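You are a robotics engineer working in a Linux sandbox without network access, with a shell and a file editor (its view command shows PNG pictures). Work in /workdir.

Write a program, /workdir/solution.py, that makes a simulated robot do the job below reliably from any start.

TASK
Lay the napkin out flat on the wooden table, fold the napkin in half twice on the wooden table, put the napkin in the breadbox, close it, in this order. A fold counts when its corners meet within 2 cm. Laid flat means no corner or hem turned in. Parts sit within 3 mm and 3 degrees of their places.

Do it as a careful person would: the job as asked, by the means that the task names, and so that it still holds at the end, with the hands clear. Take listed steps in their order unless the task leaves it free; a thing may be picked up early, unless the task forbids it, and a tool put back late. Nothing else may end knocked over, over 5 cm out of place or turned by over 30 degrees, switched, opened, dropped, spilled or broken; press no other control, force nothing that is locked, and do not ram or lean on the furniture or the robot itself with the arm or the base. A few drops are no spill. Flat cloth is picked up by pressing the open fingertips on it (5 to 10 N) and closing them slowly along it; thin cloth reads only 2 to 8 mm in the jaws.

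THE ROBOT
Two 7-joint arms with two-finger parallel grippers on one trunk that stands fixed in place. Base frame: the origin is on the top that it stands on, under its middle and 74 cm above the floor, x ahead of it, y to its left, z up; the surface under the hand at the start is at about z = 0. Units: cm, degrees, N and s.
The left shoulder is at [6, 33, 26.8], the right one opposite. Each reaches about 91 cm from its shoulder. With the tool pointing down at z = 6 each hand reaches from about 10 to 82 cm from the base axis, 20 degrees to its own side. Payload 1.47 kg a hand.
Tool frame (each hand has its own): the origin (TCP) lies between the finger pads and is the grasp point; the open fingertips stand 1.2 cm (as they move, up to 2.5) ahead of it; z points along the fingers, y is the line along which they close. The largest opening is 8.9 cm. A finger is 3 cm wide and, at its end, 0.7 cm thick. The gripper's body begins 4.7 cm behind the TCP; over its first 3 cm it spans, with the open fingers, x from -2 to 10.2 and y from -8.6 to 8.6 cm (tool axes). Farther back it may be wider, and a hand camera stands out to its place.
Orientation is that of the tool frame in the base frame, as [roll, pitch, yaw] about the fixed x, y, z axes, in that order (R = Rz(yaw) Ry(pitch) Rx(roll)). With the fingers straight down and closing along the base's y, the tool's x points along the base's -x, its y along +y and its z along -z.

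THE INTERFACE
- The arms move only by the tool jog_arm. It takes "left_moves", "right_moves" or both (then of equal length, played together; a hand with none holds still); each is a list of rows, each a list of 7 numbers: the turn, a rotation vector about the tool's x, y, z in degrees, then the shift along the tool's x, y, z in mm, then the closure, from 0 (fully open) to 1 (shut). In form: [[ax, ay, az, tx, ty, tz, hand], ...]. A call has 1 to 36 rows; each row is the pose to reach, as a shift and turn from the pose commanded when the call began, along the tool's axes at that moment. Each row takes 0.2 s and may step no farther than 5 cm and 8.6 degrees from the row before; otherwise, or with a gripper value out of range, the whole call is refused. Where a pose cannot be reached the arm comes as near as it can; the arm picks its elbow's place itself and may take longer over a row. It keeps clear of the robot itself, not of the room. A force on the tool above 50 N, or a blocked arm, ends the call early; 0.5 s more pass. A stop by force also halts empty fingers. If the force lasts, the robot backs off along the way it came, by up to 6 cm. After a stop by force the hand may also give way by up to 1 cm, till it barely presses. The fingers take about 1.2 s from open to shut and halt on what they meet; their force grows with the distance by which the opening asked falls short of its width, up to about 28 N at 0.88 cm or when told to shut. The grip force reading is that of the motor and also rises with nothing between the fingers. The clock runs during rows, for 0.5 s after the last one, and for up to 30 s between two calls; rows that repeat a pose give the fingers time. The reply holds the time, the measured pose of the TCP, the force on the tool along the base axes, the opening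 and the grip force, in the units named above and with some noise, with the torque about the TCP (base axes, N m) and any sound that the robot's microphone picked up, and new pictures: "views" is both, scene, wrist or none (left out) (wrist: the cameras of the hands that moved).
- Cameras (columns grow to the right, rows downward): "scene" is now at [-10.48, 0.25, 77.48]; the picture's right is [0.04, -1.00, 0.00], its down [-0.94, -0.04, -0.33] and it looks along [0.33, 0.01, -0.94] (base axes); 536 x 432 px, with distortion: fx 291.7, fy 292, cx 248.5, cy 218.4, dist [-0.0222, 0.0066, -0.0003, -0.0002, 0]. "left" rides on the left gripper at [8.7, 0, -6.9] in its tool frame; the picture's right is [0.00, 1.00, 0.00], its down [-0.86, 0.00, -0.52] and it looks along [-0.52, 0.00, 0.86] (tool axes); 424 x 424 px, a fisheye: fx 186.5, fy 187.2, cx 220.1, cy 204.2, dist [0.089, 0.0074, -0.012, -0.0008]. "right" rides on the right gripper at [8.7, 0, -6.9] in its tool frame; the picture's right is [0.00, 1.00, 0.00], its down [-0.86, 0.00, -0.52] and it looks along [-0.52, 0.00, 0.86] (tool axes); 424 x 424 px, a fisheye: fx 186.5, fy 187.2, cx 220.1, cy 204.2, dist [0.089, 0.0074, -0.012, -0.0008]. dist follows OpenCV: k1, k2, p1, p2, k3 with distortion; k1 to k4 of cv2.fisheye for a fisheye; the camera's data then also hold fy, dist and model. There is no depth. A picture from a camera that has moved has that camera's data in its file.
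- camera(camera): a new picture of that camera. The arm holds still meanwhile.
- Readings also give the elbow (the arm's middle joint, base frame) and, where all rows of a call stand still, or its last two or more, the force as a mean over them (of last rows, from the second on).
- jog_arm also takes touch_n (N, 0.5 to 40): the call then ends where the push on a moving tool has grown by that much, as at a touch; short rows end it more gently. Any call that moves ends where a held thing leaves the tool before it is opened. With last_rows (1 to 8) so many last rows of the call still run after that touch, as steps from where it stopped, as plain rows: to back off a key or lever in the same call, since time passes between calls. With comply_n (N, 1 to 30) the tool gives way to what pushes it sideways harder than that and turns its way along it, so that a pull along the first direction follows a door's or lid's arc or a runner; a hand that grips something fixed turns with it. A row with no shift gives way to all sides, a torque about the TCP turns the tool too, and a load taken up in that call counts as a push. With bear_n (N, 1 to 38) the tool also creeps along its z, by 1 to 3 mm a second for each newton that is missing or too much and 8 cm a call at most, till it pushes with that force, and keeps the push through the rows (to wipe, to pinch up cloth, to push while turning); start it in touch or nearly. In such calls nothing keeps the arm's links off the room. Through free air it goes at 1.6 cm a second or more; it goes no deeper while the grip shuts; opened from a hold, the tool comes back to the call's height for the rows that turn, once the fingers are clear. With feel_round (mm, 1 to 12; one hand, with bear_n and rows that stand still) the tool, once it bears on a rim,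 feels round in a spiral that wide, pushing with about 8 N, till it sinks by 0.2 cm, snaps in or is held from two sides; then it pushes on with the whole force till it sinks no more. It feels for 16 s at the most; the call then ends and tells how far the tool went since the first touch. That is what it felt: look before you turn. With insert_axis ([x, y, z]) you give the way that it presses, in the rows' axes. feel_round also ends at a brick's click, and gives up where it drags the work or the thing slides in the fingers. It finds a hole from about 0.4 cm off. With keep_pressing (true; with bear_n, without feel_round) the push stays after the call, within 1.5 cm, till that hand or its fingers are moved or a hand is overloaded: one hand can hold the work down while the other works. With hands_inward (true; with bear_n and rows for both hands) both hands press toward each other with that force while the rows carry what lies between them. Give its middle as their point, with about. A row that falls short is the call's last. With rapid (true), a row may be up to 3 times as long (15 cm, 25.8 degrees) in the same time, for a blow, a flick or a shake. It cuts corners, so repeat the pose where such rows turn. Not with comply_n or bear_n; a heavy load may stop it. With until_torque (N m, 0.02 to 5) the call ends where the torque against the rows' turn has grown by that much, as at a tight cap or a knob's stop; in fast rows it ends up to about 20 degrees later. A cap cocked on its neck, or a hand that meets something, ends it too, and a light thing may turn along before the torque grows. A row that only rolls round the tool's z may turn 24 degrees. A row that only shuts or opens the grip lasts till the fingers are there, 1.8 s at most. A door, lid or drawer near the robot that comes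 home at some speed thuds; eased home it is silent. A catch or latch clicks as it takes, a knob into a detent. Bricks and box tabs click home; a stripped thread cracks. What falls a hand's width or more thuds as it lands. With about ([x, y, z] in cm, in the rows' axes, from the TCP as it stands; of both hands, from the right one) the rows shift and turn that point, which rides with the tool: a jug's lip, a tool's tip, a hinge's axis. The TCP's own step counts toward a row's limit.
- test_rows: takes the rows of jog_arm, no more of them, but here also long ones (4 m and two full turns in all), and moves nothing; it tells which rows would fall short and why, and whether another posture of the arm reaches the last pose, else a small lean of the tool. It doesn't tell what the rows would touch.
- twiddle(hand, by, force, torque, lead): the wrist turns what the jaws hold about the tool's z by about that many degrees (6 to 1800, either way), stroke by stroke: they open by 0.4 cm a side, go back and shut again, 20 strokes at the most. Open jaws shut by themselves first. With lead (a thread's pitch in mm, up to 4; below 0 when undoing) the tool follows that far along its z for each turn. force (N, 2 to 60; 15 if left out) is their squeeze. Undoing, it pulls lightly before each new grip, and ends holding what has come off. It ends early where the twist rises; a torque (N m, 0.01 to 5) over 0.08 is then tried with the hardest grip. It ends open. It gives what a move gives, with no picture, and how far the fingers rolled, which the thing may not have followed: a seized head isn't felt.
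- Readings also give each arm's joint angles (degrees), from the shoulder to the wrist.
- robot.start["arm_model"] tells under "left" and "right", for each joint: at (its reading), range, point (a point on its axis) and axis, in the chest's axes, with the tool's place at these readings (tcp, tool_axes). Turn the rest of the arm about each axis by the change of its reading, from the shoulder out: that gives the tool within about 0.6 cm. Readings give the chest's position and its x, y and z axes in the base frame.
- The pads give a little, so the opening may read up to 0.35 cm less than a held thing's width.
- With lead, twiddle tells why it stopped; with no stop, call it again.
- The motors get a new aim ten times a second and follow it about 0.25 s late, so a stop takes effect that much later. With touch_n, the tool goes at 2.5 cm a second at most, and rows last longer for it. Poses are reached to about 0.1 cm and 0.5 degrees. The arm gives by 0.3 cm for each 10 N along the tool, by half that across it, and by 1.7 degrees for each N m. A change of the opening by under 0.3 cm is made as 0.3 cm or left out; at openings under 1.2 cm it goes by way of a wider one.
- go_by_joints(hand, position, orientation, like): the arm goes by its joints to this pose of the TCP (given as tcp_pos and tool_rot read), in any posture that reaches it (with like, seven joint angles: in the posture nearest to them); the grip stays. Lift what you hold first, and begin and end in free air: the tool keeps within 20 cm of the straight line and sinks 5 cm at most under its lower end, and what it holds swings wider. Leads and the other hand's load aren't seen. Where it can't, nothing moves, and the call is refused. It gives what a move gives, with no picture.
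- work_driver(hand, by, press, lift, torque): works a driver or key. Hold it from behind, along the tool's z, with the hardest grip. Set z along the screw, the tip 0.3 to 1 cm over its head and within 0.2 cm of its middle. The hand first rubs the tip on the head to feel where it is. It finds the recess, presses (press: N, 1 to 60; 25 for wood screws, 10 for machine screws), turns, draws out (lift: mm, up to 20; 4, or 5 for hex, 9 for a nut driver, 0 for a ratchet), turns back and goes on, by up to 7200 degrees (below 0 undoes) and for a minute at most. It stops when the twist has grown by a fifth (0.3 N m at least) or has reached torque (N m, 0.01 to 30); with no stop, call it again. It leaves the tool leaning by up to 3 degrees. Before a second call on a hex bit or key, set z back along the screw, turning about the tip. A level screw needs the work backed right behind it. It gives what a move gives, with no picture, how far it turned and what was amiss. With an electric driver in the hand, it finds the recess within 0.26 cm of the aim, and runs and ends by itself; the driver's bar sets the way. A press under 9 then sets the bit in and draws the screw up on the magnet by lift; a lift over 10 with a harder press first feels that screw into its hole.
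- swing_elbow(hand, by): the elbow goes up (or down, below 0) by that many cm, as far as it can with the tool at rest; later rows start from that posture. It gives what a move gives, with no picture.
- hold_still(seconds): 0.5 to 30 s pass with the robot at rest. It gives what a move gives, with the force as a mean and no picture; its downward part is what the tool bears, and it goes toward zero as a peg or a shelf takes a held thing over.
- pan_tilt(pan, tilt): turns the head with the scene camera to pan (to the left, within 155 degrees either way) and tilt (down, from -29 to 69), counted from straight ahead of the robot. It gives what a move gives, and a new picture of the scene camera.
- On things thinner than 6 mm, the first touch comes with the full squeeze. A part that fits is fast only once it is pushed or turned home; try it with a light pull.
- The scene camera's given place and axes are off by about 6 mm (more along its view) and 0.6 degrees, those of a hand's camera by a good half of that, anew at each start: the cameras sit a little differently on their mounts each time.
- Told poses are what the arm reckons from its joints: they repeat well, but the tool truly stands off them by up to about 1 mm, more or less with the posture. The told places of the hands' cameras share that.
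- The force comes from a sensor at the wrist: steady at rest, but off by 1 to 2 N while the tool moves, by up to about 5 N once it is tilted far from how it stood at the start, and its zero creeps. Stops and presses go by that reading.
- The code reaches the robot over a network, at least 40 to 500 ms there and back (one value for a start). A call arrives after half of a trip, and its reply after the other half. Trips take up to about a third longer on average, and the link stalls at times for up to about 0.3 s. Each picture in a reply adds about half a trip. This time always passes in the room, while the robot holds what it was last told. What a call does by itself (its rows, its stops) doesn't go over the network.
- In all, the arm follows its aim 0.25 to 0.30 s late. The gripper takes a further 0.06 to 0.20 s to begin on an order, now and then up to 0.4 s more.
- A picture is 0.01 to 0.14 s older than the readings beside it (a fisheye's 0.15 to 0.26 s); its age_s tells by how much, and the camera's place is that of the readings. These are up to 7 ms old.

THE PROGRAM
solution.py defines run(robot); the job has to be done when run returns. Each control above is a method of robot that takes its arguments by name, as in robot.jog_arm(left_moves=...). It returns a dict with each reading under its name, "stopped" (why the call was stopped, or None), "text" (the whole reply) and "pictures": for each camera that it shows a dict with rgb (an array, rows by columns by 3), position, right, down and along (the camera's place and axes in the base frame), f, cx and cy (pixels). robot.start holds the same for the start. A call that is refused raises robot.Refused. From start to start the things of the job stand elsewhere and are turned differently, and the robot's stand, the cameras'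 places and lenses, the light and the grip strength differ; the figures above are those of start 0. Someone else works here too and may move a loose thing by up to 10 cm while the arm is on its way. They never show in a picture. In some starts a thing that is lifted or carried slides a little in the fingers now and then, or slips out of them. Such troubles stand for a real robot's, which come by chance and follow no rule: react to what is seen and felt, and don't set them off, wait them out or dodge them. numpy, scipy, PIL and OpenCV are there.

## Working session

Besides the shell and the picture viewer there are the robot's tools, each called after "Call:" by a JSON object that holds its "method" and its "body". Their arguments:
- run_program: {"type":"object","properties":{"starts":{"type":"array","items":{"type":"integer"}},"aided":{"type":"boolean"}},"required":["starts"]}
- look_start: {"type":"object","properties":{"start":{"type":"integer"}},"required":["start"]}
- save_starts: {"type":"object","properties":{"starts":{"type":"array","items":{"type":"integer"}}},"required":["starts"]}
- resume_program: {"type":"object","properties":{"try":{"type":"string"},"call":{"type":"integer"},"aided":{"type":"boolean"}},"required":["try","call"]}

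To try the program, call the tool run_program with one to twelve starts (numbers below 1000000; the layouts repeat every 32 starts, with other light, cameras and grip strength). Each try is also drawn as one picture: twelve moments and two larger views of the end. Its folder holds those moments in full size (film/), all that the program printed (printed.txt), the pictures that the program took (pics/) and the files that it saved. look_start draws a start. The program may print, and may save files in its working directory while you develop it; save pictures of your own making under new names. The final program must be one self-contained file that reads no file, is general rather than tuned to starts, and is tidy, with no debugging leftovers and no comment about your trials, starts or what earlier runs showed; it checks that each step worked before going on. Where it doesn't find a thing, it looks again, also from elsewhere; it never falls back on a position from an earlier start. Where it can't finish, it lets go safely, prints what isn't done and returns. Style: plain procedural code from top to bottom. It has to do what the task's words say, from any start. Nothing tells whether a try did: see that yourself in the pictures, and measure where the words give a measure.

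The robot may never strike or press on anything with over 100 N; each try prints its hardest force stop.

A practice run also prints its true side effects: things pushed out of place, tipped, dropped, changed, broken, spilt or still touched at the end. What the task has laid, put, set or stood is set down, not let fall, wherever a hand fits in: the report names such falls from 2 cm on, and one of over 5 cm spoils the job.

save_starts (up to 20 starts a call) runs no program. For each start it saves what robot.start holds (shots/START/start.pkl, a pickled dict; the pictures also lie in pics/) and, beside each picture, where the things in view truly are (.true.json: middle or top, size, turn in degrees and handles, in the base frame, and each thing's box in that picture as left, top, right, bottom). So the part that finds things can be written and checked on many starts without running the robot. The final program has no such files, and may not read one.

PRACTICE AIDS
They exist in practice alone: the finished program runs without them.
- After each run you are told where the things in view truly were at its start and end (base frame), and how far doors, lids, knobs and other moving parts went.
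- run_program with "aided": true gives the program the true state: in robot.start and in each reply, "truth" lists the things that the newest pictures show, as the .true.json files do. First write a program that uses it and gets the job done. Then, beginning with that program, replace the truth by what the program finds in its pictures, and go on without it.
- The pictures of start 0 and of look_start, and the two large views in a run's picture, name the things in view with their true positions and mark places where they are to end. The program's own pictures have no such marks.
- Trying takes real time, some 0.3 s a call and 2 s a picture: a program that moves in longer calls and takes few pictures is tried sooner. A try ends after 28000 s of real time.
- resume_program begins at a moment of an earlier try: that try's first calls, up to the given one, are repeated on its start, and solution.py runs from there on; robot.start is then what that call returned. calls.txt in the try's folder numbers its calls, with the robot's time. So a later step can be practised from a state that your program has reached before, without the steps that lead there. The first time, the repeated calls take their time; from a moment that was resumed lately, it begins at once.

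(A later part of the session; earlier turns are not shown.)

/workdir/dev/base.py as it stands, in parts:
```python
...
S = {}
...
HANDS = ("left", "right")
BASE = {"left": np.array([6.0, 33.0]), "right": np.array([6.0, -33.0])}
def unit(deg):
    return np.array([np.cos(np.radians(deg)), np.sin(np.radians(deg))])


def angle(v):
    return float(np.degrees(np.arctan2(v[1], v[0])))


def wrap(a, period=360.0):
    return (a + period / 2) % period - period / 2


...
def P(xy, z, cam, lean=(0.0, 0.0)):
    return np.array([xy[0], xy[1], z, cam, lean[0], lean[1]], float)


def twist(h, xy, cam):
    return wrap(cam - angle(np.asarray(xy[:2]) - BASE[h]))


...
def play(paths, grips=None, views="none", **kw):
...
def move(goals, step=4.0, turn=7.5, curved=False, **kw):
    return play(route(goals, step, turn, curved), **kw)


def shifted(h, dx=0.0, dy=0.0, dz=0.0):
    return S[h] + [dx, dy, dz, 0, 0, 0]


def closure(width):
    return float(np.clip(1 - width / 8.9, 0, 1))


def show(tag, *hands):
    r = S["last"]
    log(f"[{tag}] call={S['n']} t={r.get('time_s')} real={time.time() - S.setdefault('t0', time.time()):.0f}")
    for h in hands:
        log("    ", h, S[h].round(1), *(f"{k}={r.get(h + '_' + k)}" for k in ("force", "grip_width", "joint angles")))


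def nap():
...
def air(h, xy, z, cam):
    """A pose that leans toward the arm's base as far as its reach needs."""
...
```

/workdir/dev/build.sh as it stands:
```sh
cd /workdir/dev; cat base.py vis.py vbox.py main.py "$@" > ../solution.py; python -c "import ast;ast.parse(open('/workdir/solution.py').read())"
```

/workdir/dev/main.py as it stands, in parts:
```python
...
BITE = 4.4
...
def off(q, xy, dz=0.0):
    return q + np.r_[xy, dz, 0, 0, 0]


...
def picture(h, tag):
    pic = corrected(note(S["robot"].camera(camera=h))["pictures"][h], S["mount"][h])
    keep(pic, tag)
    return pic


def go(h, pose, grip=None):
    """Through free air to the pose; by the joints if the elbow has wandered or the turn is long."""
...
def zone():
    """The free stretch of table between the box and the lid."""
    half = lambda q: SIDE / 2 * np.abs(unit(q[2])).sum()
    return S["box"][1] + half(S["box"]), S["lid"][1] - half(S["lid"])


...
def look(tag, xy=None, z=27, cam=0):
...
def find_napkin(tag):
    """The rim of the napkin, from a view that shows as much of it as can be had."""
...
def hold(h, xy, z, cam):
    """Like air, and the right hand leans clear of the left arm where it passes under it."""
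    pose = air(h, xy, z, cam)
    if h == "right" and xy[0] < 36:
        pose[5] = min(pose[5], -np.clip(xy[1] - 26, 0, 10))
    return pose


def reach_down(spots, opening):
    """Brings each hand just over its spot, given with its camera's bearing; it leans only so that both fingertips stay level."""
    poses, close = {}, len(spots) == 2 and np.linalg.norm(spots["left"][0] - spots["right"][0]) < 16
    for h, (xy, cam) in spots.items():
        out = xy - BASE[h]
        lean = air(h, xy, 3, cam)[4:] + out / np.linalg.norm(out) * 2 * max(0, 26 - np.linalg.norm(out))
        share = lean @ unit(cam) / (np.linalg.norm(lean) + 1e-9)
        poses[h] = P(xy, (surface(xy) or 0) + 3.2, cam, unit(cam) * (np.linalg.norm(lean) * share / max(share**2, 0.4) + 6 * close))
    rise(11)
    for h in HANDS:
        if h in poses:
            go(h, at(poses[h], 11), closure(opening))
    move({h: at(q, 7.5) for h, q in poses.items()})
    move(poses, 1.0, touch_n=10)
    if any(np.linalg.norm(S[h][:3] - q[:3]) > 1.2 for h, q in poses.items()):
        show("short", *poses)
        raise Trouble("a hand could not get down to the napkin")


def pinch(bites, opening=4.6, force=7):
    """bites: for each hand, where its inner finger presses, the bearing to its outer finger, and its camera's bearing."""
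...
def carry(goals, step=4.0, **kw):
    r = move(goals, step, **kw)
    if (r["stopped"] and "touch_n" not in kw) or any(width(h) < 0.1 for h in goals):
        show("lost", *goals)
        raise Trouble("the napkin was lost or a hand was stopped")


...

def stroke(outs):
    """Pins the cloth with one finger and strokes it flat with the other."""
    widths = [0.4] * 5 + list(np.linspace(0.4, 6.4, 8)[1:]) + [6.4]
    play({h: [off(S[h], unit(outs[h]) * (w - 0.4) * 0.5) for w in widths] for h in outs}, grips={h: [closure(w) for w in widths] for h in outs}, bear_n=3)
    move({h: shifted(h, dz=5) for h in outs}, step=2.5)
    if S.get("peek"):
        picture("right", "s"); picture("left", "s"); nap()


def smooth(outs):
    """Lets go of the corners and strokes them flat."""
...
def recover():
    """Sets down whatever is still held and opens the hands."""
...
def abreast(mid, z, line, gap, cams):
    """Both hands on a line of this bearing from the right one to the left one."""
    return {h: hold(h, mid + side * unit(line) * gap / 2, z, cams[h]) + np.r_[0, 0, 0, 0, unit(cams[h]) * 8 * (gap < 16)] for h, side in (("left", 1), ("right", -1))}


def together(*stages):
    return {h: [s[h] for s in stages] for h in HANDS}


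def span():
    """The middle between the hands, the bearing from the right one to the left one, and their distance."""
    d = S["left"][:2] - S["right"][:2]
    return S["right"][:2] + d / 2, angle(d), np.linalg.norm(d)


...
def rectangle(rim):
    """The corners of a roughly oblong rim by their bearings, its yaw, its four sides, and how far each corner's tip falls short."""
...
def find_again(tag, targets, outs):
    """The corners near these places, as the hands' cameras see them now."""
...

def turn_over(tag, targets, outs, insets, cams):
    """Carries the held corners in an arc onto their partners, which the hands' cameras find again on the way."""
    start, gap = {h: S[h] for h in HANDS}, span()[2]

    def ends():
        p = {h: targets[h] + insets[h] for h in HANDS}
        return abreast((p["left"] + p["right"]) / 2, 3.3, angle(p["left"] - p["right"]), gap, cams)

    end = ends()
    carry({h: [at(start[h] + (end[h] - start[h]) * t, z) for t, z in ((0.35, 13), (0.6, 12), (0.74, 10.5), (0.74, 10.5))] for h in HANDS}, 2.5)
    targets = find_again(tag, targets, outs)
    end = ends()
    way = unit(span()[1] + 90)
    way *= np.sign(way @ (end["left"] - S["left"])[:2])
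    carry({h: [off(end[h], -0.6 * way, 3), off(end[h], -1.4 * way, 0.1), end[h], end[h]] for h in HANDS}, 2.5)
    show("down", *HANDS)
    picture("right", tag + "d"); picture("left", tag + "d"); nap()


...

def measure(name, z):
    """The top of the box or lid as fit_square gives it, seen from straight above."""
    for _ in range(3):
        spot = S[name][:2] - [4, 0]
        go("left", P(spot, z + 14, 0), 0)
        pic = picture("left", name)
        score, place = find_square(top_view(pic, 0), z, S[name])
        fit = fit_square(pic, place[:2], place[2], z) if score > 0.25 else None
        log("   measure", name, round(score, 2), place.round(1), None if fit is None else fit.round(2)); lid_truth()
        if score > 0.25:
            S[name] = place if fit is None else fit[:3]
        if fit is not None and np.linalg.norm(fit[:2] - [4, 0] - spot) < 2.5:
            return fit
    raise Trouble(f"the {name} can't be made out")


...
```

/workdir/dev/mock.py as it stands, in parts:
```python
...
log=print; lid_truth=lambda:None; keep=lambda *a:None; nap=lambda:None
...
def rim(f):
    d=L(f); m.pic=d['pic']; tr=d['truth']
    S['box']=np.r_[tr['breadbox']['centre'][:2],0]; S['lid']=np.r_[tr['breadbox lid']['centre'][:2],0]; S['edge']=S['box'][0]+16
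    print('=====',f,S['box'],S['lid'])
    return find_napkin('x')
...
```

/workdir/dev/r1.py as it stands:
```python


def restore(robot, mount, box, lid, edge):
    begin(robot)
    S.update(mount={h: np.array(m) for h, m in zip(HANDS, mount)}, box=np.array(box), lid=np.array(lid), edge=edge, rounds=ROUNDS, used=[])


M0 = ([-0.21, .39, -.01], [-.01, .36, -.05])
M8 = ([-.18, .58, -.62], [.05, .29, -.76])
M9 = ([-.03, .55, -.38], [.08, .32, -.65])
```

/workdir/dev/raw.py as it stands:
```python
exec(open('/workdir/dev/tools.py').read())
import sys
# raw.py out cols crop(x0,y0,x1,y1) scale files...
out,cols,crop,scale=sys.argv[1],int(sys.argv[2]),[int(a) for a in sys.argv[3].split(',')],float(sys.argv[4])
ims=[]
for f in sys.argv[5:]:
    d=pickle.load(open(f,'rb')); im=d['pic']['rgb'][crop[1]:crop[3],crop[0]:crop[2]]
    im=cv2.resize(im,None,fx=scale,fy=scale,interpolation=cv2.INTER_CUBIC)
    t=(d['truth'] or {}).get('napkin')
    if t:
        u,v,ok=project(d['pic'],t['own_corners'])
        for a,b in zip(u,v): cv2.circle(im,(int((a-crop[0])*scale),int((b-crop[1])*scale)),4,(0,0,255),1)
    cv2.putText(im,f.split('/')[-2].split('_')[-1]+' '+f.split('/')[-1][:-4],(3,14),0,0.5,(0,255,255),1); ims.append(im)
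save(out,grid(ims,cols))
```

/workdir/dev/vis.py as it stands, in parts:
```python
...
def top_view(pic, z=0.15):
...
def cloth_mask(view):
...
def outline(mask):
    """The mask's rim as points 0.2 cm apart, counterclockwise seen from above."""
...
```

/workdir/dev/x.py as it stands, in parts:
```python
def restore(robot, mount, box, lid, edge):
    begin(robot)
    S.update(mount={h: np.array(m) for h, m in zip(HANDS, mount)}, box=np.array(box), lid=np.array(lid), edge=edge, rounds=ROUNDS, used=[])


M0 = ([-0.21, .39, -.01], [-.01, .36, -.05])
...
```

```bash
cd /workdir/dev; cp main.py main_v2.py; python - <<'E'
s=open('main.py').read()
a=s.index('def turn_over('); b=s.index('def measure(')
new='''def take_side(r, way, skew, bite=BITE):
    """Pinches the two corners on the side that faces this way, each askew by so much. Gives the bearings from each pinch to its corner, were the napkin square to the table."""
    signs = {"left": -1, "right": 1} if way == 180 else {"left": 1, "right": -1}
    outs = {h: way + s * skew for h, s in signs.items()}
    cams = {h: outs[h] + (90 if way == -90 else 90 * s) + r["yaw"] for h, s in signs.items()}
    pinch({h: (r["corners"][wrap(way + 45 * s)] - unit(outs[h] + r["yaw"]) * bite, outs[h] + r["yaw"], cams[h]) for h, s in signs.items()}, bite + 1.2)
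    return outs


def fold(tag, r, way, skew, hem):
    """Hangs the napkin from one side, lays its lower half down backwards from the place hem, and brings the upper half forward onto it."""
    outs = take_side(r, way, skew)
    picture("left", tag + "p"); nap()
    (mid, line, gap), ahead = span(), unit(way)
    cams = {h: S[h][3] for h in HANDS}
    square = {h: cams[h] - r["yaw"] for h in HANDS}
    stage = lambda back, z: abreast(hem - back * ahead, z, way + 90, gap, square)
    carry(together(abreast(mid - 2 * ahead, 10, line, gap, cams), abreast(mid - 5 * ahead, 26, line, gap, cams), stage(-3, 36), stage(-5, 36), stage(-5, 36), stage(-5, 36)), 2.5)
    show("hang", *HANDS); picture("left", tag + "h"); nap()
    carry(together(*[stage(*p) for p in ((-4.5, 34), (-2, 32), (2, 30.5), (8, 28.5), (15, 21.5), (22, 14.5), (22, 14.5))]), 2)
    show("back", *HANDS)
    corners = {"left": way + 45, "right": way - 45}
    half = gap / 2 + (BITE - 0.3) * unit(skew)[1]
    targets = find_again(tag, {"left": hem + half * unit(way + 90), "right": hem - half * unit(way + 90)}, corners)

    def end(back, z):
        p = {h: targets[h] - unit(outs[h]) * (BITE - 0.3) for h in HANDS}
        turn = wrap(angle(p["left"] - p["right"]) - way - 90)
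        return abreast((p["left"] + p["right"]) / 2 - unit(way + turn) * back, z, way + 90 + turn, gap, {h: square[h] + turn for h in HANDS})

    carry(together(end(12, 15), end(5, 9), end(5, 9)), 2)
    targets = find_again(tag, targets, corners)
    carry(together(end(1, 5.2), end(0, 3.5), end(0, 3.5)), 2)
    show("down", *HANDS); picture("right", tag + "d"); picture("left", tag + "d"); nap()
    smooth({h: outs[h] + S[h][3] - square[h] for h in HANDS})
    return rectangle(outline(cloth_mask(look(tag + "end", [max(36, (hem - 12 * ahead)[0]), (hem - 8 * ahead)[1]], 22 if way else 18))))


def fold_once(r):
    return fold("A", r, -90, 45, np.array([S["edge"] - 20, zone()[0] + 9]))


def fold_again(r):
    return fold("B", r, 0, 28, np.array([S["edge"] - 5.5, zone()[0] + 16]))


def stow(r, bite=4.8, skew=28):
    outs = take_side(r, 180, skew, bite)
    picture("right", "Cp"); picture("left", "Cp"); nap()
    (mid, line, gap), box, turn = span(), S["box"][:2], S["box"][2]
    cams = {h: S[h][3] for h in HANDS}
    turned = {h: cams[h] + turn - r["yaw"] for h in HANDS}
    stage = lambda s, z: abreast(box + s * unit(turn), z, 90 + turn, gap, turned)
    carry(together(abreast(mid + [1, 0], 8, line, gap, cams), abreast(mid + [7, 0], 18, line, gap, cams), abreast(mid + [9, -3], 24, line, gap, cams), stage(8.5, 24)), 2.2)
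    picture("right", "Ch"); picture("left", "Ch"); nap()
    carry(together(*[stage(s, z) for s, z in ((9, 19), (7, 15.8), (3, 13), (-2.5, 7), (-5, 4.4))]), 2.0)
    show("down", *HANDS)
    picture("right", "Cd"); picture("left", "Cd"); nap()
    smooth({h: outs[h] + turn for h in HANDS})
    move({h: shifted(h, dz=8) for h in HANDS}, 2.5)
    go("right", P([36, box[1] - 28], 24, -45), 0)
    go("left", P(box - [4, 0], 19, 0), 0)
    pic = picture("left", "stowed"); nap()
    return rectangle(outline(cloth_mask(top_view(pic, 1.0))))


'''
s=s[:a]+new+s[b:]
open('main.py','w').write(s)
E
cat r1.py > x.py; cat >> x.py <<'E'


def run(robot):
    restore(robot, M0,[38.1,-13.9,0],[38.9,58,0],54.4)
    try:
        r = rectangle(find_napkin("u")["rim"])
        r = fold_once(r)
        r = fold_again(r)
    except Trouble as e:
        log("TROUBLE", e)
E
sh build.sh x.py; sed -n 60,70p ../runs/026_start0/calls.txt | cut -c1-150; cat mock.py | head -70
```

```text
60 152.9 s jog_arm
61 156.4 s jog_arm
62 157.8 s jog_arm
63 159.2 s jog_arm
64 161.6 s jog_arm
65 161.8 s camera
66 164.0 s jog_arm
67 167.5 s jog_arm
68 168.6 s jog_arm
69 171.3 s jog_arm
70 174.7 s jog_arm
exec(open('/workdir/dev/tools.py').read()); exec(open('/workdir/dev/main.py').read())
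log=print; lid_truth=lambda:None; keep=lambda *a:None; nap=lambda:None
class Mock:
    class Refused(Exception): pass
    def __init__(s):
        s.p={'left':np.array([34.3,43.6,34.]),'right':np.array([38.5,7,33.])}; s.R={h:np.diag([-1.,1,-1]) for h in HANDS}; s.w={h:8.88 for h in HANDS}; s.t=0
        s.tw={h:twist(h,s.p[h],179.9) for h in HANDS}; s.pic=None; s.start=s.rep()
    def rep(s):
        r={'time_s':round(s.t,1),'stopped':None,'text':'','pictures':{h:s.pic for h in HANDS}}
        for h in HANDS:
            r[h+'_tcp_pos']=s.p[h].tolist(); r[h+'_tool_rot']=Rot.from_matrix(s.R[h]).as_euler('xyz',degrees=True).tolist(); r[h+'_grip_width']=max(s.w[h],0.2); r[h+'_grip_force']=0; r[h+'_force']=[0,0,0]
            r[h+'_joint angles']=[0,0,0,0,0,0,s.tw[h]*(1 if h=='left' else -1)]
        return r
    def track(s,h):
        s.tw[h]+=wrap(twist(h,s.p[h],angle(s.R[h][:2,0]))-s.tw[h])
        if abs(s.tw[h])>165: print('  !!twist',h,round(s.tw[h]),s.p[h].round(1))
        r=np.linalg.norm(s.p[h][:2]-BASE[h])
        if r<23 or r>77: print('  !!radius',h,r.round(1),s.p[h].round(1))
    def jog_arm(s,left_moves=None,right_moves=None,**kw):
        for h,rows in (('left',left_moves),('right',right_moves)):
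            if rows is None: continue
            assert len(rows)<=36
            if len(rows)==36: print('  (36 rows)')
            p0,R0=s.p[h].copy(),s.R[h].copy()
            for r in rows:
                p=p0+R0@np.array(r[3:6])/10; R=R0@Rot.from_rotvec(r[:3],degrees=True).as_matrix()
                assert np.linalg.norm(p-s.p[h])<=5 and np.degrees(Rot.from_matrix(s.R[h].T@R).magnitude())<=8.6,(h,p,s.p[h],np.degrees(Rot.from_matrix(s.R[h].T@R).magnitude()))
                assert 0<=r[6]<=1
                s.p[h],s.R[h],s.w[h]=p,R,8.88*(1-r[6]); s.track(h)
            n=len(rows)
        s.t+=0.2*n+0.7
        return s.rep()
    def go_by_joints(s,hand,position,orientation,like):
        s.p[hand]=np.array(position); s.R[hand]=Rot.from_euler('xyz',orientation,degrees=True).as_matrix(); s.tw[hand]=twist(hand,s.p[hand],angle(s.R[hand][:2,0])); s.t+=3
        return s.rep()
    def camera(s,camera): return s.rep()
    def hold_still(s,seconds): return s.rep()
m=Mock(); begin(m)
L=lambda f: pickle.load(open(sorted(glob.glob('/workdir/runs/'+f))[0],'rb'))
m.pic=L('014_start0/k*_zone.pkl')['pic']; S['box']=np.array([38.3,-14,0])
S['rounds'],S['used']=7,[]
print(survey_table())
def rim(f):
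    d=L(f); m.pic=d['pic']; tr=d['truth']
    S['box']=np.r_[tr['breadbox']['centre'][:2],0]; S['lid']=np.r_[tr['breadbox lid']['centre'][:2],0]; S['edge']=S['box'][0]+16
    print('=====',f,S['box'],S['lid'])
    return find_napkin('x')
if __name__=='__main__':
    for s in (0,1,5,8):
        sv=rim(f'006_start{s}/k*_heap.pkl'); t=best_tip(sv); print(t); drape(*t)
    sv=rim('006_start8/k*_laid1.pkl'); t=best_tip(sv); print(t); drape(*t)
    for f in ('006_start8/k*_flat.pkl','006_start5/k*_flat.pkl','006_start18/k*_flat.pkl','010_start8/k*_Bflat.pkl'):
        sv=rim(f); spread(*best_hem(sv))
    r=rectangle(rim('011_start8/k*_Aflat.pkl')['rim']); m.pic=L('012_start8/k*_Bflat.pkl')['pic']
    press_out(r,[-135,45]); r=fold_once(r); r=fold_again(r); r['corners']={45:np.array([45,25.]),135:np.array([28.5,25]),-135:np.array([28.5,8.]),-45:np.array([45,8.])}; stow(r)
```

```bash
cd /workdir/dev; python - <<'E' 2>&1 | grep -v '^\[\|^     \(left\|right\)' | cut -c1-200 | uniq | head -60
src=open('mock.py').read().split("if __name__")[0]
exec(src)
r=rectangle(rim('026_start0/k011_u02.pkl')['rim'])
fold_once(r)
r={'yaw':0,'corners':{45:np.array([51,24.]),135:np.array([17.5,24]),-135:np.array([17.5,7.]),-45:np.array([51,7.])}}
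fold_again(r)
r={'yaw':0,'corners':{45:np.array([49,22.]),135:np.array([32,22]),-135:np.array([32,5.5]),-45:np.array([49,5.5])}}
stow(r)
E
```

```text
mount left [-0.2   0.37  0.01] 0.56
mount right [-0.2   0.37  0.01] 0.56
  square box 0.31 [ 37.8 -14.8   2. ]
  square lid 0.59 [38.6 58.2  0. ]
  table [ 38.3 -14.    0. ] [38.6 58.2  0. ] 54.041851974181355
True
===== 026_start0/k011_u02.pkl [ 38.3 -14.    0. ] [39.3 58.   0. ]
   rect {45: [52.2, 39.5], 135: [17.9, 39.4], -135: [17.6, 5.0], -45: [52.3, 5.2]} yaw 0 sides [34.4 34.4 34.7 34.3] short [0.8 0.3 0.3 0.2] area 1179 dent 0.5
   target left [51.7  7.6] [52.4  5.2]
   target right [16.9  7.6] [17.6  5. ]
   target left [52.4  5.2] [52.4  5.2]
   target right [17.6  5. ] [17.6  5. ]
   rect {45: [52.2, 39.5], 135: [17.9, 39.4], -135: [17.6, 5.0], -45: [52.3, 5.2]} yaw 0 sides [34.4 34.4 34.7 34.3] short [0.8 0.3 0.3 0.2] area 1179 dent 0.5
  !!twist right -165 [44.9  8.9 12.3]
  !!twist right -165 [44.5  8.9 14.6]
  !!twist right -166 [44.1  8.9 16.9]
  !!twist right -166 [43.6  8.9 19.1]
  !!twist right -166 [43.2  8.9 21.4]
  !!twist right -167 [42.8  8.9 23.7]
  !!twist right -167 [42.4  8.9 26. ]
  !!twist right -166 [43.9  8.8 27.7]
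  (36 rows)
  !!twist right -165 [43.8  8.  29.5]
  !!twist right -167 [42.3  8.  29. ]
  !!twist right -168 [40.8  8.  28.5]
  !!twist right -169 [39.4  8.  27.1]
  !!twist right -170 [38.   8.  25.7]
  !!twist right -171 [36.6  8.  24.3]
  !!twist right -173 [35.2  8.  22.9]
  !!twist right -174 [33.8  8.  21.5]
  !!twist right -166 [33.7  8.  21.4]
  !!twist right 171 [26.9  8.  14.6]
  !!twist right 179 [26.8  8.  14.5]
   target left [48.8 23.1] None
   target right [48.8  6.1] None
  (36 rows)
  !!twist right 171 [26.9  8.  14.5]
  !!twist right -167 [33.  8. 15.]
  !!twist right -174 [33.2  8.  15. ]
  !!twist right -173 [34.6  8.  13.8]
  !!twist right -172 [36.   8.  12.6]
  !!twist right -171 [37.4  8.  11.4]
  !!twist right -169 [38.8  8.  10.2]
  !!twist right -168 [40.2  8.   9. ]
   target left [48.8 23.1] None
   target right [48.8  6.1] None
  !!twist right -167 [41.5  8.   7.7]
  !!twist right -166 [42.8  8.   6.5]
  !!twist right -165 [44.2  8.   5.2]
  !!twist right -165 [44.1  8.6  6.3]
  !!twist right -167 [43.   9.2  6. ]
  !!twist right -167 [43.   9.2  4.9]
  !!twist right -167 [43.   9.2  3.7]
  !!twist right -166 [43.4  9.   3.7]
  !!twist right -166 [43.7  8.8  3.7]
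  !!twist right -165 [44.1  8.6  3.7]
   rect {45: [52.2, 39.5], 135: [17.9, 39.4], -135: [17.6, 5.0], -45: [52.3, 5.2]} yaw 0 sides [34.4 34.4 34.7 34.3] short [0.8 0.3 0.3 0.2] area 1179 dent 0.5
   rect {45: [52.1, 39.1], 135: [18.4, 39.0], -135: [18.1, 5.3], -45: [52.2, 5.4]} yaw 0 sides [33.7 33.8 34.1 33.7] short [0.7 0.3 0.3 0.2] area 1137 dent 0.5
```

```bash
cd /workdir/dev; python - <<'E'
s=open('main.py').read()
s=s.replace('''    """Like air, and the right hand leans clear of the left arm where it passes under it."""
    pose = air(h, xy, z, cam)
''','''    """Like air, within the wrist's range; the right hand leans clear of the left arm where it passes under it."""
    roll = twist(h, S[h], S[h][3]) + wrap(twist(h, xy, cam) - twist(h, S[h], S[h][3]))
    pose = air(h, xy, z, angle(xy - BASE[h]) + np.clip(roll, -166, 166))
''')
open('main.py','w').write(s)
E
sh build.sh x.py
python - <<'E' 2>&1 | grep -v '^\[\|^     \(left\|right\)' | cut -c1-200 | uniq | head -60
src=open('mock.py').read().split("if __name__")[0].replace('>165','>168')
exec(src)
r=rectangle(rim('026_start0/k011_u02.pkl')['rim'])
fold_once(r)
r={'yaw':0,'corners':{45:np.array([51,24.]),135:np.array([17.5,24]),-135:np.array([17.5,7.]),-45:np.array([51,7.])}}
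fold_again(r)
r={'yaw':0,'corners':{45:np.array([49,22.]),135:np.array([32,22]),-135:np.array([32,5.5]),-45:np.array([49,5.5])}}
stow(r)
E
```

```text
mount left [-0.2   0.37  0.01] 0.56
mount right [-0.2   0.37  0.01] 0.56
  square box 0.31 [ 37.8 -14.8   2. ]
  square lid 0.59 [38.6 58.2  0. ]
  table [ 38.3 -14.    0. ] [38.6 58.2  0. ] 54.041851974181355
True
===== 026_start0/k011_u02.pkl [ 38.3 -14.    0. ] [39.3 58.   0. ]
   rect {45: [52.2, 39.5], 135: [17.9, 39.4], -135: [17.6, 5.0], -45: [52.3, 5.2]} yaw 0 sides [34.4 34.4 34.7 34.3] short [0.8 0.3 0.3 0.2] area 1179 dent 0.5
   target left [51.7  7.6] [52.4  5.2]
   target right [16.9  7.6] [17.6  5. ]
   target left [52.4  5.2] [52.4  5.2]
   target right [17.6  5. ] [17.6  5. ]
   rect {45: [52.2, 39.5], 135: [17.9, 39.4], -135: [17.6, 5.0], -45: [52.3, 5.2]} yaw 0 sides [34.4 34.4 34.7 34.3] short [0.8 0.3 0.3 0.2] area 1179 dent 0.5
   target left [48.8 23.1] None
   target right [48.8  6.1] None
   target left [48.8 23.1] None
   target right [48.8  6.1] None
   rect {45: [52.2, 39.5], 135: [17.9, 39.4], -135: [17.6, 5.0], -45: [52.3, 5.2]} yaw 0 sides [34.4 34.4 34.7 34.3] short [0.8 0.3 0.3 0.2] area 1179 dent 0.5
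   rect {45: [52.1, 39.1], 135: [18.4, 39.0], -135: [18.1, 5.3], -45: [52.2, 5.4]} yaw 0 sides [33.7 33.8 34.1 33.7] short [0.7 0.3 0.3 0.2] area 1137 dent 0.5
```

Call:
{"method": "resume_program", "body": {"try": "026_start0", "call": 65, "aided": true}}

```text
start 0: the program ran to its end; ended at 262 s after 55 calls; force stops 0; side effects: none; picture: runs/027_start0/film.png
truly, at the start (base frame, cm): napkin middle [7.6, 58.5, 1.8], its own corners [[5.6, 62.8, 0.1], [13.8, 66.0, 1.2], [14.9, 55.0, 0.4], [-1.5, 51.3, 0.1]], 27% lying open; wooden table top [15.3, 16.0, 0.0], turned -90.0 degrees; breadbox inside top [38.3, -14.0, 0.6], turned 90.0 degrees; breadbox lid middle [39.3, 58.0, 2.1], turned 90.0 degrees; breadbox middle [38.3, -14.0, 2.5], turned 90.0 degrees
truly, at the end (base frame, cm): napkin middle [39.8, 15.5, 0.6], its own corners [[47.5, 3.6, 0.8], [46.5, 6.2, 0.2], [37.7, 13.3, 0.2], [50.3, 21.3, 0.1]], 33% lying open; wooden table top [15.3, 16.0, 0.0], turned -90.0 degrees; breadbox inside top [38.3, -14.0, 0.6], turned 90.0 degrees; breadbox lid middle [39.3, 58.0, 2.1], turned 90.0 degrees; breadbox middle [38.3, -14.0, 2.5], turned 90.0 degrees
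```

```bash
cd /workdir/runs/027_start0; cut -c1-200 log.txt; python ../../dev/raw.py /tmp/a.png 5 0,0,424,340 0.9 $(ls $PWD/k*.pkl | tail -n +2)
```

```text
[u] call=2 t=163.2 real=-0
     napkin [[18.4, 5.0, 0.1], [52.8, 5.2, 0.8], [52.5, 39.2, 0.1], [18.6, 38.6, 0.4]] 0.97 0.8 apart [33.6 33.9 34.  34.4 47.8 48.3]
   rect {45: [52.5, 39.2], 135: [18.4, 39.2], -135: [18.2, 5.0], -45: [52.6, 5.0]} yaw 0 sides [34.1 34.2 34.4 34.2] short [0.8 0.5 0.2 0.2] area 1165 dent 0.6
[pinch] call=7 t=175.9 real=28
     left [49.9  7.7  2.6 45.1 -0.4  0.3] force=[-0.7, -0.9, 5.2] grip_width=0.2 joint angles=[18.6, 25.5, 11.4, 120.6, -8.7, 34.2, 81.1]
     right [ 21.2   8.    2.6 -44.9  -0.3  -0.3] force=[0.0, -0.8, 5.7] grip_width=0.17 joint angles=[34.3, 19.0, 33.9, 135.3, -21.5, 30.2, 130.3]
     napkin [[20.9, 8.3, 0.1], [50.0, 7.9, 1.0], [52.7, 39.0, 0.1], [18.8, 38.5, 0.4]] 0.96 1.5 apart [29.1 30.3 31.2 33.9 43.7 44.2]
[hang] call=9 t=181.1 real=67
     left [48.8  2.3 35.6 45.   0.4  0.1] force=[-0.2, 0.1, -0.9] grip_width=0.2 joint angles=[20.4, 11.0, 17.4, 83.0, -3.0, 86.8, 82.7]
     right [ 20.    2.3  35.7 -45.    0.2   0.4] force=[0.1, -0.1, -0.5] grip_width=0.17 joint angles=[29.2, -22.4, 31.1, 114.2, 11.4, 85.7, 102.4]
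     napkin [[19.7, 2.5, 33.2], [49.0, 2.5, 34.0], [51.3, 7.4, 3.3], [17.5, 4.7, 4.5]] 0.17 34.4 apart [28.9 29.3 31.2 33.9 43.2 43.8]
[back] call=11 t=186.5 real=106
     left [48.6 29.4 14.7 45.  -0.1 -0.1] force=[-0.8, 0.3, -1.2] grip_width=0.2 joint angles=[3.7, -1.7, 1.2, 133.2, 0.0, 48.4, 49.8]
     right [ 20.2  29.3  14.6 -44.9  -0.1  -3.3] force=[-0.1, 0.0, -0.1] grip_width=0.17 joint angles=[50.9, 40.3, 36.2, 82.0, -25.0, 62.5, 135.9]
   target left [51.6  7.3] [51.8  8.4]
   target right [17.2  7.3] None
     napkin [[19.9, 29.7, 12.1], [48.8, 29.5, 13.0], [51.5, 9.0, 0.1], [18.0, 8.8, 0.6]] 0.65 13.5 apart [23.9 24.4 28.9 33.5 39.1 39.6]
   target left [51.8  8.4] [51.8  8.4]
   target right [17.3  8.4] [17.6  8.4]
     napkin [[19.9, 16.6, 6.5], [49.1, 16.5, 7.4], [51.5, 9.0, 0.1], [18.0, 8.8, 0.6]] 0.51 7.8 apart [10.  10.7 29.2 32.8 33.1 33.5]
[down] call=17 t=193.0 real=154
     left [49.1 11.2  3.5 45.3  0.1 -0.1] force=[-0.5, 0.3, -0.9] grip_width=0.2 joint angles=[17.5, 20.8, 9.2, 125.6, -5.9, 34.1, 76.4]
     right [ 20.3  11.3   3.5 -45.    0.1  -0.2] force=[-0.2, -0.1, -0.4] grip_width=0.17 joint angles=[34.2, 23.0, 37.4, 128.8, -24.3, 34.9, 134.6]
     napkin [[20.0, 11.6, 1.1], [49.2, 11.4, 2.0], [51.6, 8.9, 0.1], [17.9, 8.7, 0.4]] 0.5 2.4 apart [ 3.6  4.  29.2 31.5 31.7 33.7]
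[Aend] call=29 t=209.8 real=227
     napkin [[17.7, 8.5, 0.1], [50.2, 10.4, 0.2], [51.4, 9.1, 0.1], [17.9, 8.4, 0.1]] 0.51 0.9 apart [ 0.2  1.8 32.4 32.6 33.5 33.7]
   rect {45: [51.4, 25.7], 135: [16.9, 25.2], -135: [17.1, 8.3], -45: [51.6, 8.7]} yaw 1 sides [34.5 16.8 34.5 17. ] short [0.4 0.2 0.4 0.8] area 585 dent 0.6
[pinch] call=34 t=224.9 real=271
     left [ 48.3  23.6   2.8 118.8  -3.7   5.4] force=[0.8, 0.7, 6.4] grip_width=0.31 joint angles=[2.8, 13.3, 8.5, 140.9, 7.1, 21.4, 123.4]
     right [  48.2   11.     2.8 -117.2   -3.2   -5.6] force=[0.7, 0.3, 7.2] grip_width=0.2 joint angles=[41.1, 37.9, 5.2, 100.3, -2.7, 35.8, 164.3]
     napkin [[18.5, 9.0, 0.2], [49.9, 11.1, 0.5], [51.3, 9.1, 0.1], [18.5, 9.0, 0.1]] 0.48 2.7 apart [ 0.1  2.5 31.5 31.5 32.8 32.8]
   SHORT left 0.6004907075092906 [ 53.9  20.6  36.  118.   -3.8   7.1] [ 53.9  20.7  35.4 118.1  -3.1   7.1] ["left joints allow a turn about the tool's z of: [300.0, -40.0]", "right joints allow a tu
   SHORT right 0.7616318910388973 [  53.9    8.    36.  -118.   -11.4  -13.6] [  54.     7.8   35.3 -118.2  -10.9  -13. ] ["left joints allow a turn about the tool's z of: [300.0, -40.0]", "right join
[hang] call=36 t=231.0 real=322
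     left [ 53.9  20.7  35.4 118.1  -3.1   7.1] force=[-0.7, 0.3, -0.7] grip_width=0.31 joint angles=[0.9, -0.5, 10.4, 98.1, 6.6, 78.1, 128.3]
     right [  54.     7.8   35.3 -118.2  -10.9  -13. ] force=[-0.1, 0.1, -0.1] grip_width=0.2 joint angles=[36.4, 17.2, 3.6, 80.0, 2.0, 66.1, 157.4]
     napkin [[53.0, 4.8, 3.4], [56.1, 8.7, 32.8], [58.2, 16.3, 19.7], [51.5, 20.7, 0.1]] 0.1 35.0 apart [15.3 16.3 20.6 21.2 29.8 35.1]
[back] call=38 t=236.5 real=357
     left [ 26.9  20.6  14.5 118.   -3.5   7.1] force=[0.1, -0.4, -0.7] grip_width=0.31 joint angles=[12.1, -51.8, 16.8, 171.3, 22.4, 55.1, 129.1]
     right [  26.8    8.1   14.5 -103.    -3.7   -7.7] force=[0.0, 0.0, -0.1] grip_width=0.2 joint angles=[48.3, -0.6, 14.8, 134.8, 0.5, 37.3, 165.7]
   target left [48.9 22.5] None
   target right [48.9  6.1] [47.4  4. ]
     napkin [[46.1, 3.6, 0.7], [28.5, 9.0, 11.8], [34.7, 15.7, 1.1], [50.8, 21.5, 0.1]] 0.42 14.1 apart [14.1 16.6 17.1 18.5 21.5 28.1]
   target left [47.4 20.4] None
   target right [47.4  4. ] [48.2  3.6]
     napkin [[47.4, 3.6, 0.7], [40.7, 6.5, 6.1], [35.9, 14.0, 0.7], [50.6, 21.4, 0.1]] 0.36 8.6 apart [ 9.1 10.4 15.5 16.5 18.1 18.9]
[down] call=44 t=243.0 real=408
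     left [ 44.6  18.1   3.5 117.9  -3.9   7.1] force=[-0.5, 0.4, -0.3] grip_width=0.31 joint angles=[2.4, 9.1, 17.2, 146.1, 8.3, 19.3, 129.5]
     right [  44.6    5.5    3.6 -118.2   -3.7   -7.2] force=[-0.2, 0.1, -0.2] grip_width=0.2 joint angles=[38.4, 26.7, 6.1, 118.7, 0.0, 27.1, 161.8]
     napkin [[47.4, 3.7, 0.7], [46.3, 6.1, 0.7], [38.0, 13.5, 0.3], [50.6, 21.5, 0.1]] 0.32 3.5 apart [ 2.6 11.1 13.6 14.9 16.  18.1]
[Bend] call=55 t=261.3 real=482
     napkin [[47.5, 3.6, 0.8], [46.5, 6.2, 0.2], [37.7, 13.3, 0.2], [50.3, 21.3, 0.1]] 0.33 3.0 apart [ 2.8 11.3 13.8 14.9 15.6 17.9]
   rect {45: [50.6, 27.3], 135: [31.7, 26.1], -135: [30.6, 3.9], -45: [47.8, 3.1]} yaw -3 sides [18.9 22.2 17.2 24.4] short [ 1.1  1.5 -0.1  0.5] area 402 dent 1.6
```

View /tmp/a.png

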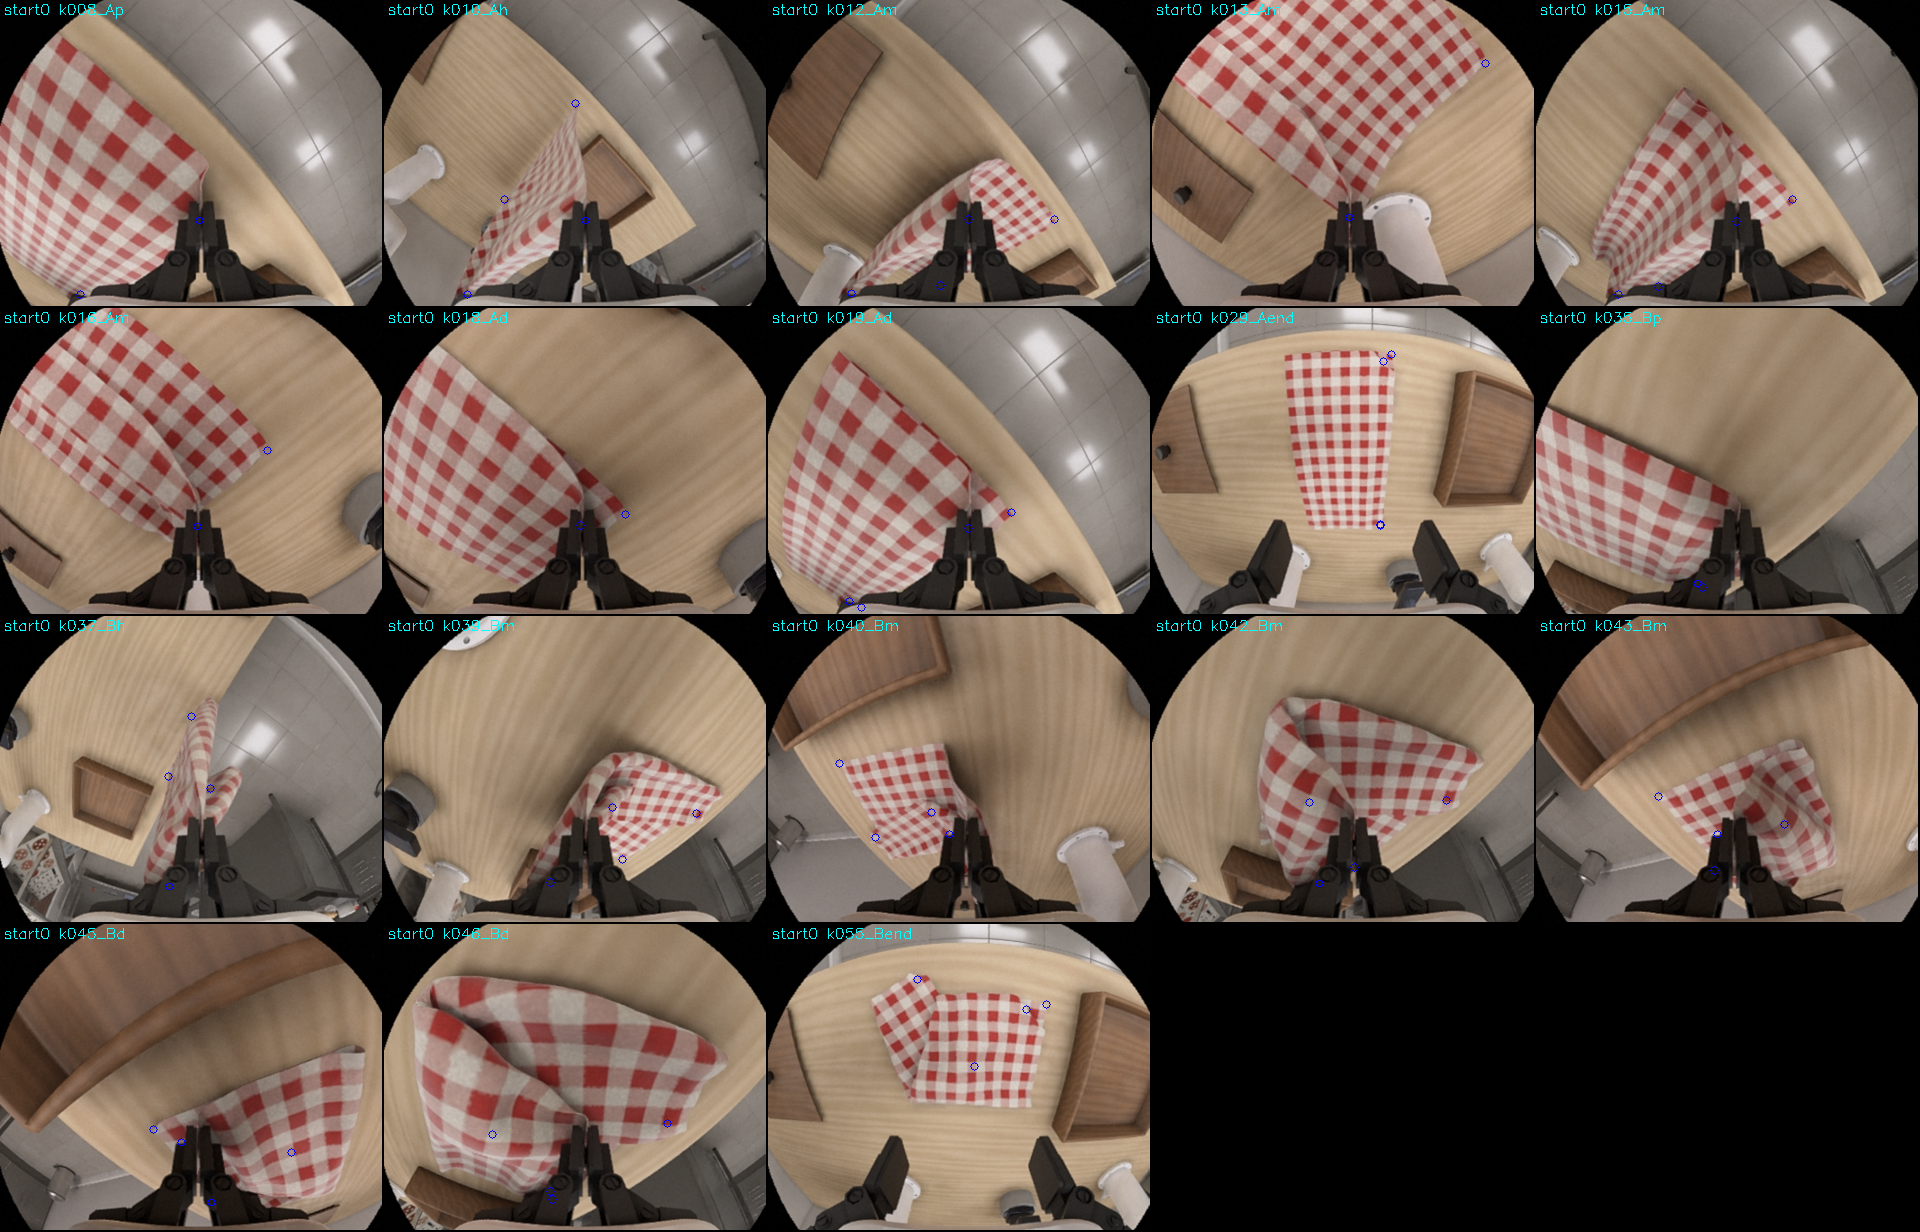

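```bash
cd /workdir/dev; python - <<'E'
s=open('main.py').read()
s=s.replace('''close = {}, len(spots) == 2 and np.linalg.norm(spots["left"][0] - spots["right"][0]) < 16''','''close = {}, S.get("close") or len(spots) == 2 and np.linalg.norm(spots["left"][0] - spots["right"][0]) < 16''')
s=s.replace('''def stroke(outs):''','''def unpinch(outs, opening, force=4):
    """The pinch in reverse: presses the fingertips down and draws the ridge flat."""
    widths = [0] * 4 + list(np.linspace(0, opening, 8)[1:]) + [opening]
    play({h: [off(S[h], unit(outs[h]) * w * 0.47) for w in widths] for h in outs}, grips={h: [closure(w) for w in widths] for h in outs}, bear_n=force)
    move({h: shifted(h, dz=5) for h in outs}, step=2.5)


def stroke(outs):''')
open('main.py','w').write(s)
E
cat r1.py > x.py; cat >> x.py <<'E'


def corners_now():
    picture("left", "t")
    k = np.array(nap()["own_corners"])
    near, far = k[k[:, 0] < 35], k[k[:, 0] > 35]
    return np.array([near[:, 0].min(), near[:, 1].min()]), np.array([far[:, 0].max(), far[:, 1].min()])


def run(robot):
    restore(robot, M0,[38.1,-13.9,0],[38.9,58,0],54.4)
    S["close"] = True
    for skew, opening in ((28, 4.5), (0, 4.5), (15, 4.5), (-28, 4.5), (0, 5.1), (28, 4.0), (45, 4.5)):
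        try:
            near, far = corners_now()
            log("=== trial", skew, opening)
            outs = {"right": 180 + skew, "left": -skew}
            across = 2.2 + (opening * np.sin(np.radians(-skew)) if skew < 0 else 0)
            outer = {"right": near + [1.6, across], "left": far + [-1.9, across]}
            pinch({h: (outer[h] - unit(outs[h]) * opening, outs[h], outs[h] + (90 if h == "right" else -90)) for h in HANDS}, opening)
            picture("right", "p"); nap()
            q = {h: S[h].copy() for h in HANDS}
            move({h: shifted(h, dz=6) for h in HANDS}, 2.5)
            show("up", *HANDS); picture("right", "u"); nap()
            move({h: off(q[h], [0, 0], 0.4) for h in HANDS}, 2.5)
            unpinch(outs, opening)
        except Trouble as e:
            log("TROUBLE", e)
            recover()
    corners_now()
E
sh build.sh x.py; sed -n 92,97p ../runs/027_start0/calls.txt
```

```text
92 207.6 s jog_arm
93 209.8 s jog_arm
94 210.1 s camera
95 214.4 s jog_arm
96 217.4 s jog_arm
97 219.2 s jog_arm
```

Call:
{"method": "resume_program", "body": {"try": "027_start0", "call": 94, "aided": true}}

```text
start 0: the program ran to its end; ended at 371 s after 93 calls; force stops 0; side effects: none; picture: runs/028_start0/film.png
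truly, at the start (base frame, cm): napkin middle [7.6, 58.5, 1.8], its own corners [[5.6, 62.8, 0.1], [13.8, 66.0, 1.2], [14.9, 55.0, 0.4], [-1.5, 51.3, 0.1]], 27% lying open; wooden table top [15.3, 16.0, 0.0], turned -90.0 degrees; breadbox inside top [38.3, -14.0, 0.6], turned 90.0 degrees; breadbox lid middle [39.3, 58.0, 2.1], turned 90.0 degrees; breadbox middle [38.3, -14.0, 2.5], turned 90.0 degrees
truly, at the end (base frame, cm): napkin middle [35.5, 15.3, 0.7], its own corners [[22.3, 6.9, 1.0], [50.9, 11.0, 0.8], [50.2, 11.1, 0.1], [24.7, 14.5, 0.1]], 38% lying open; wooden table top [15.3, 16.0, 0.0], turned -90.0 degrees; breadbox inside top [38.3, -14.0, 0.6], turned 90.0 degrees; breadbox lid middle [39.3, 58.0, 2.1], turned 90.0 degrees; breadbox middle [38.3, -14.0, 2.5], turned 90.0 degrees
```

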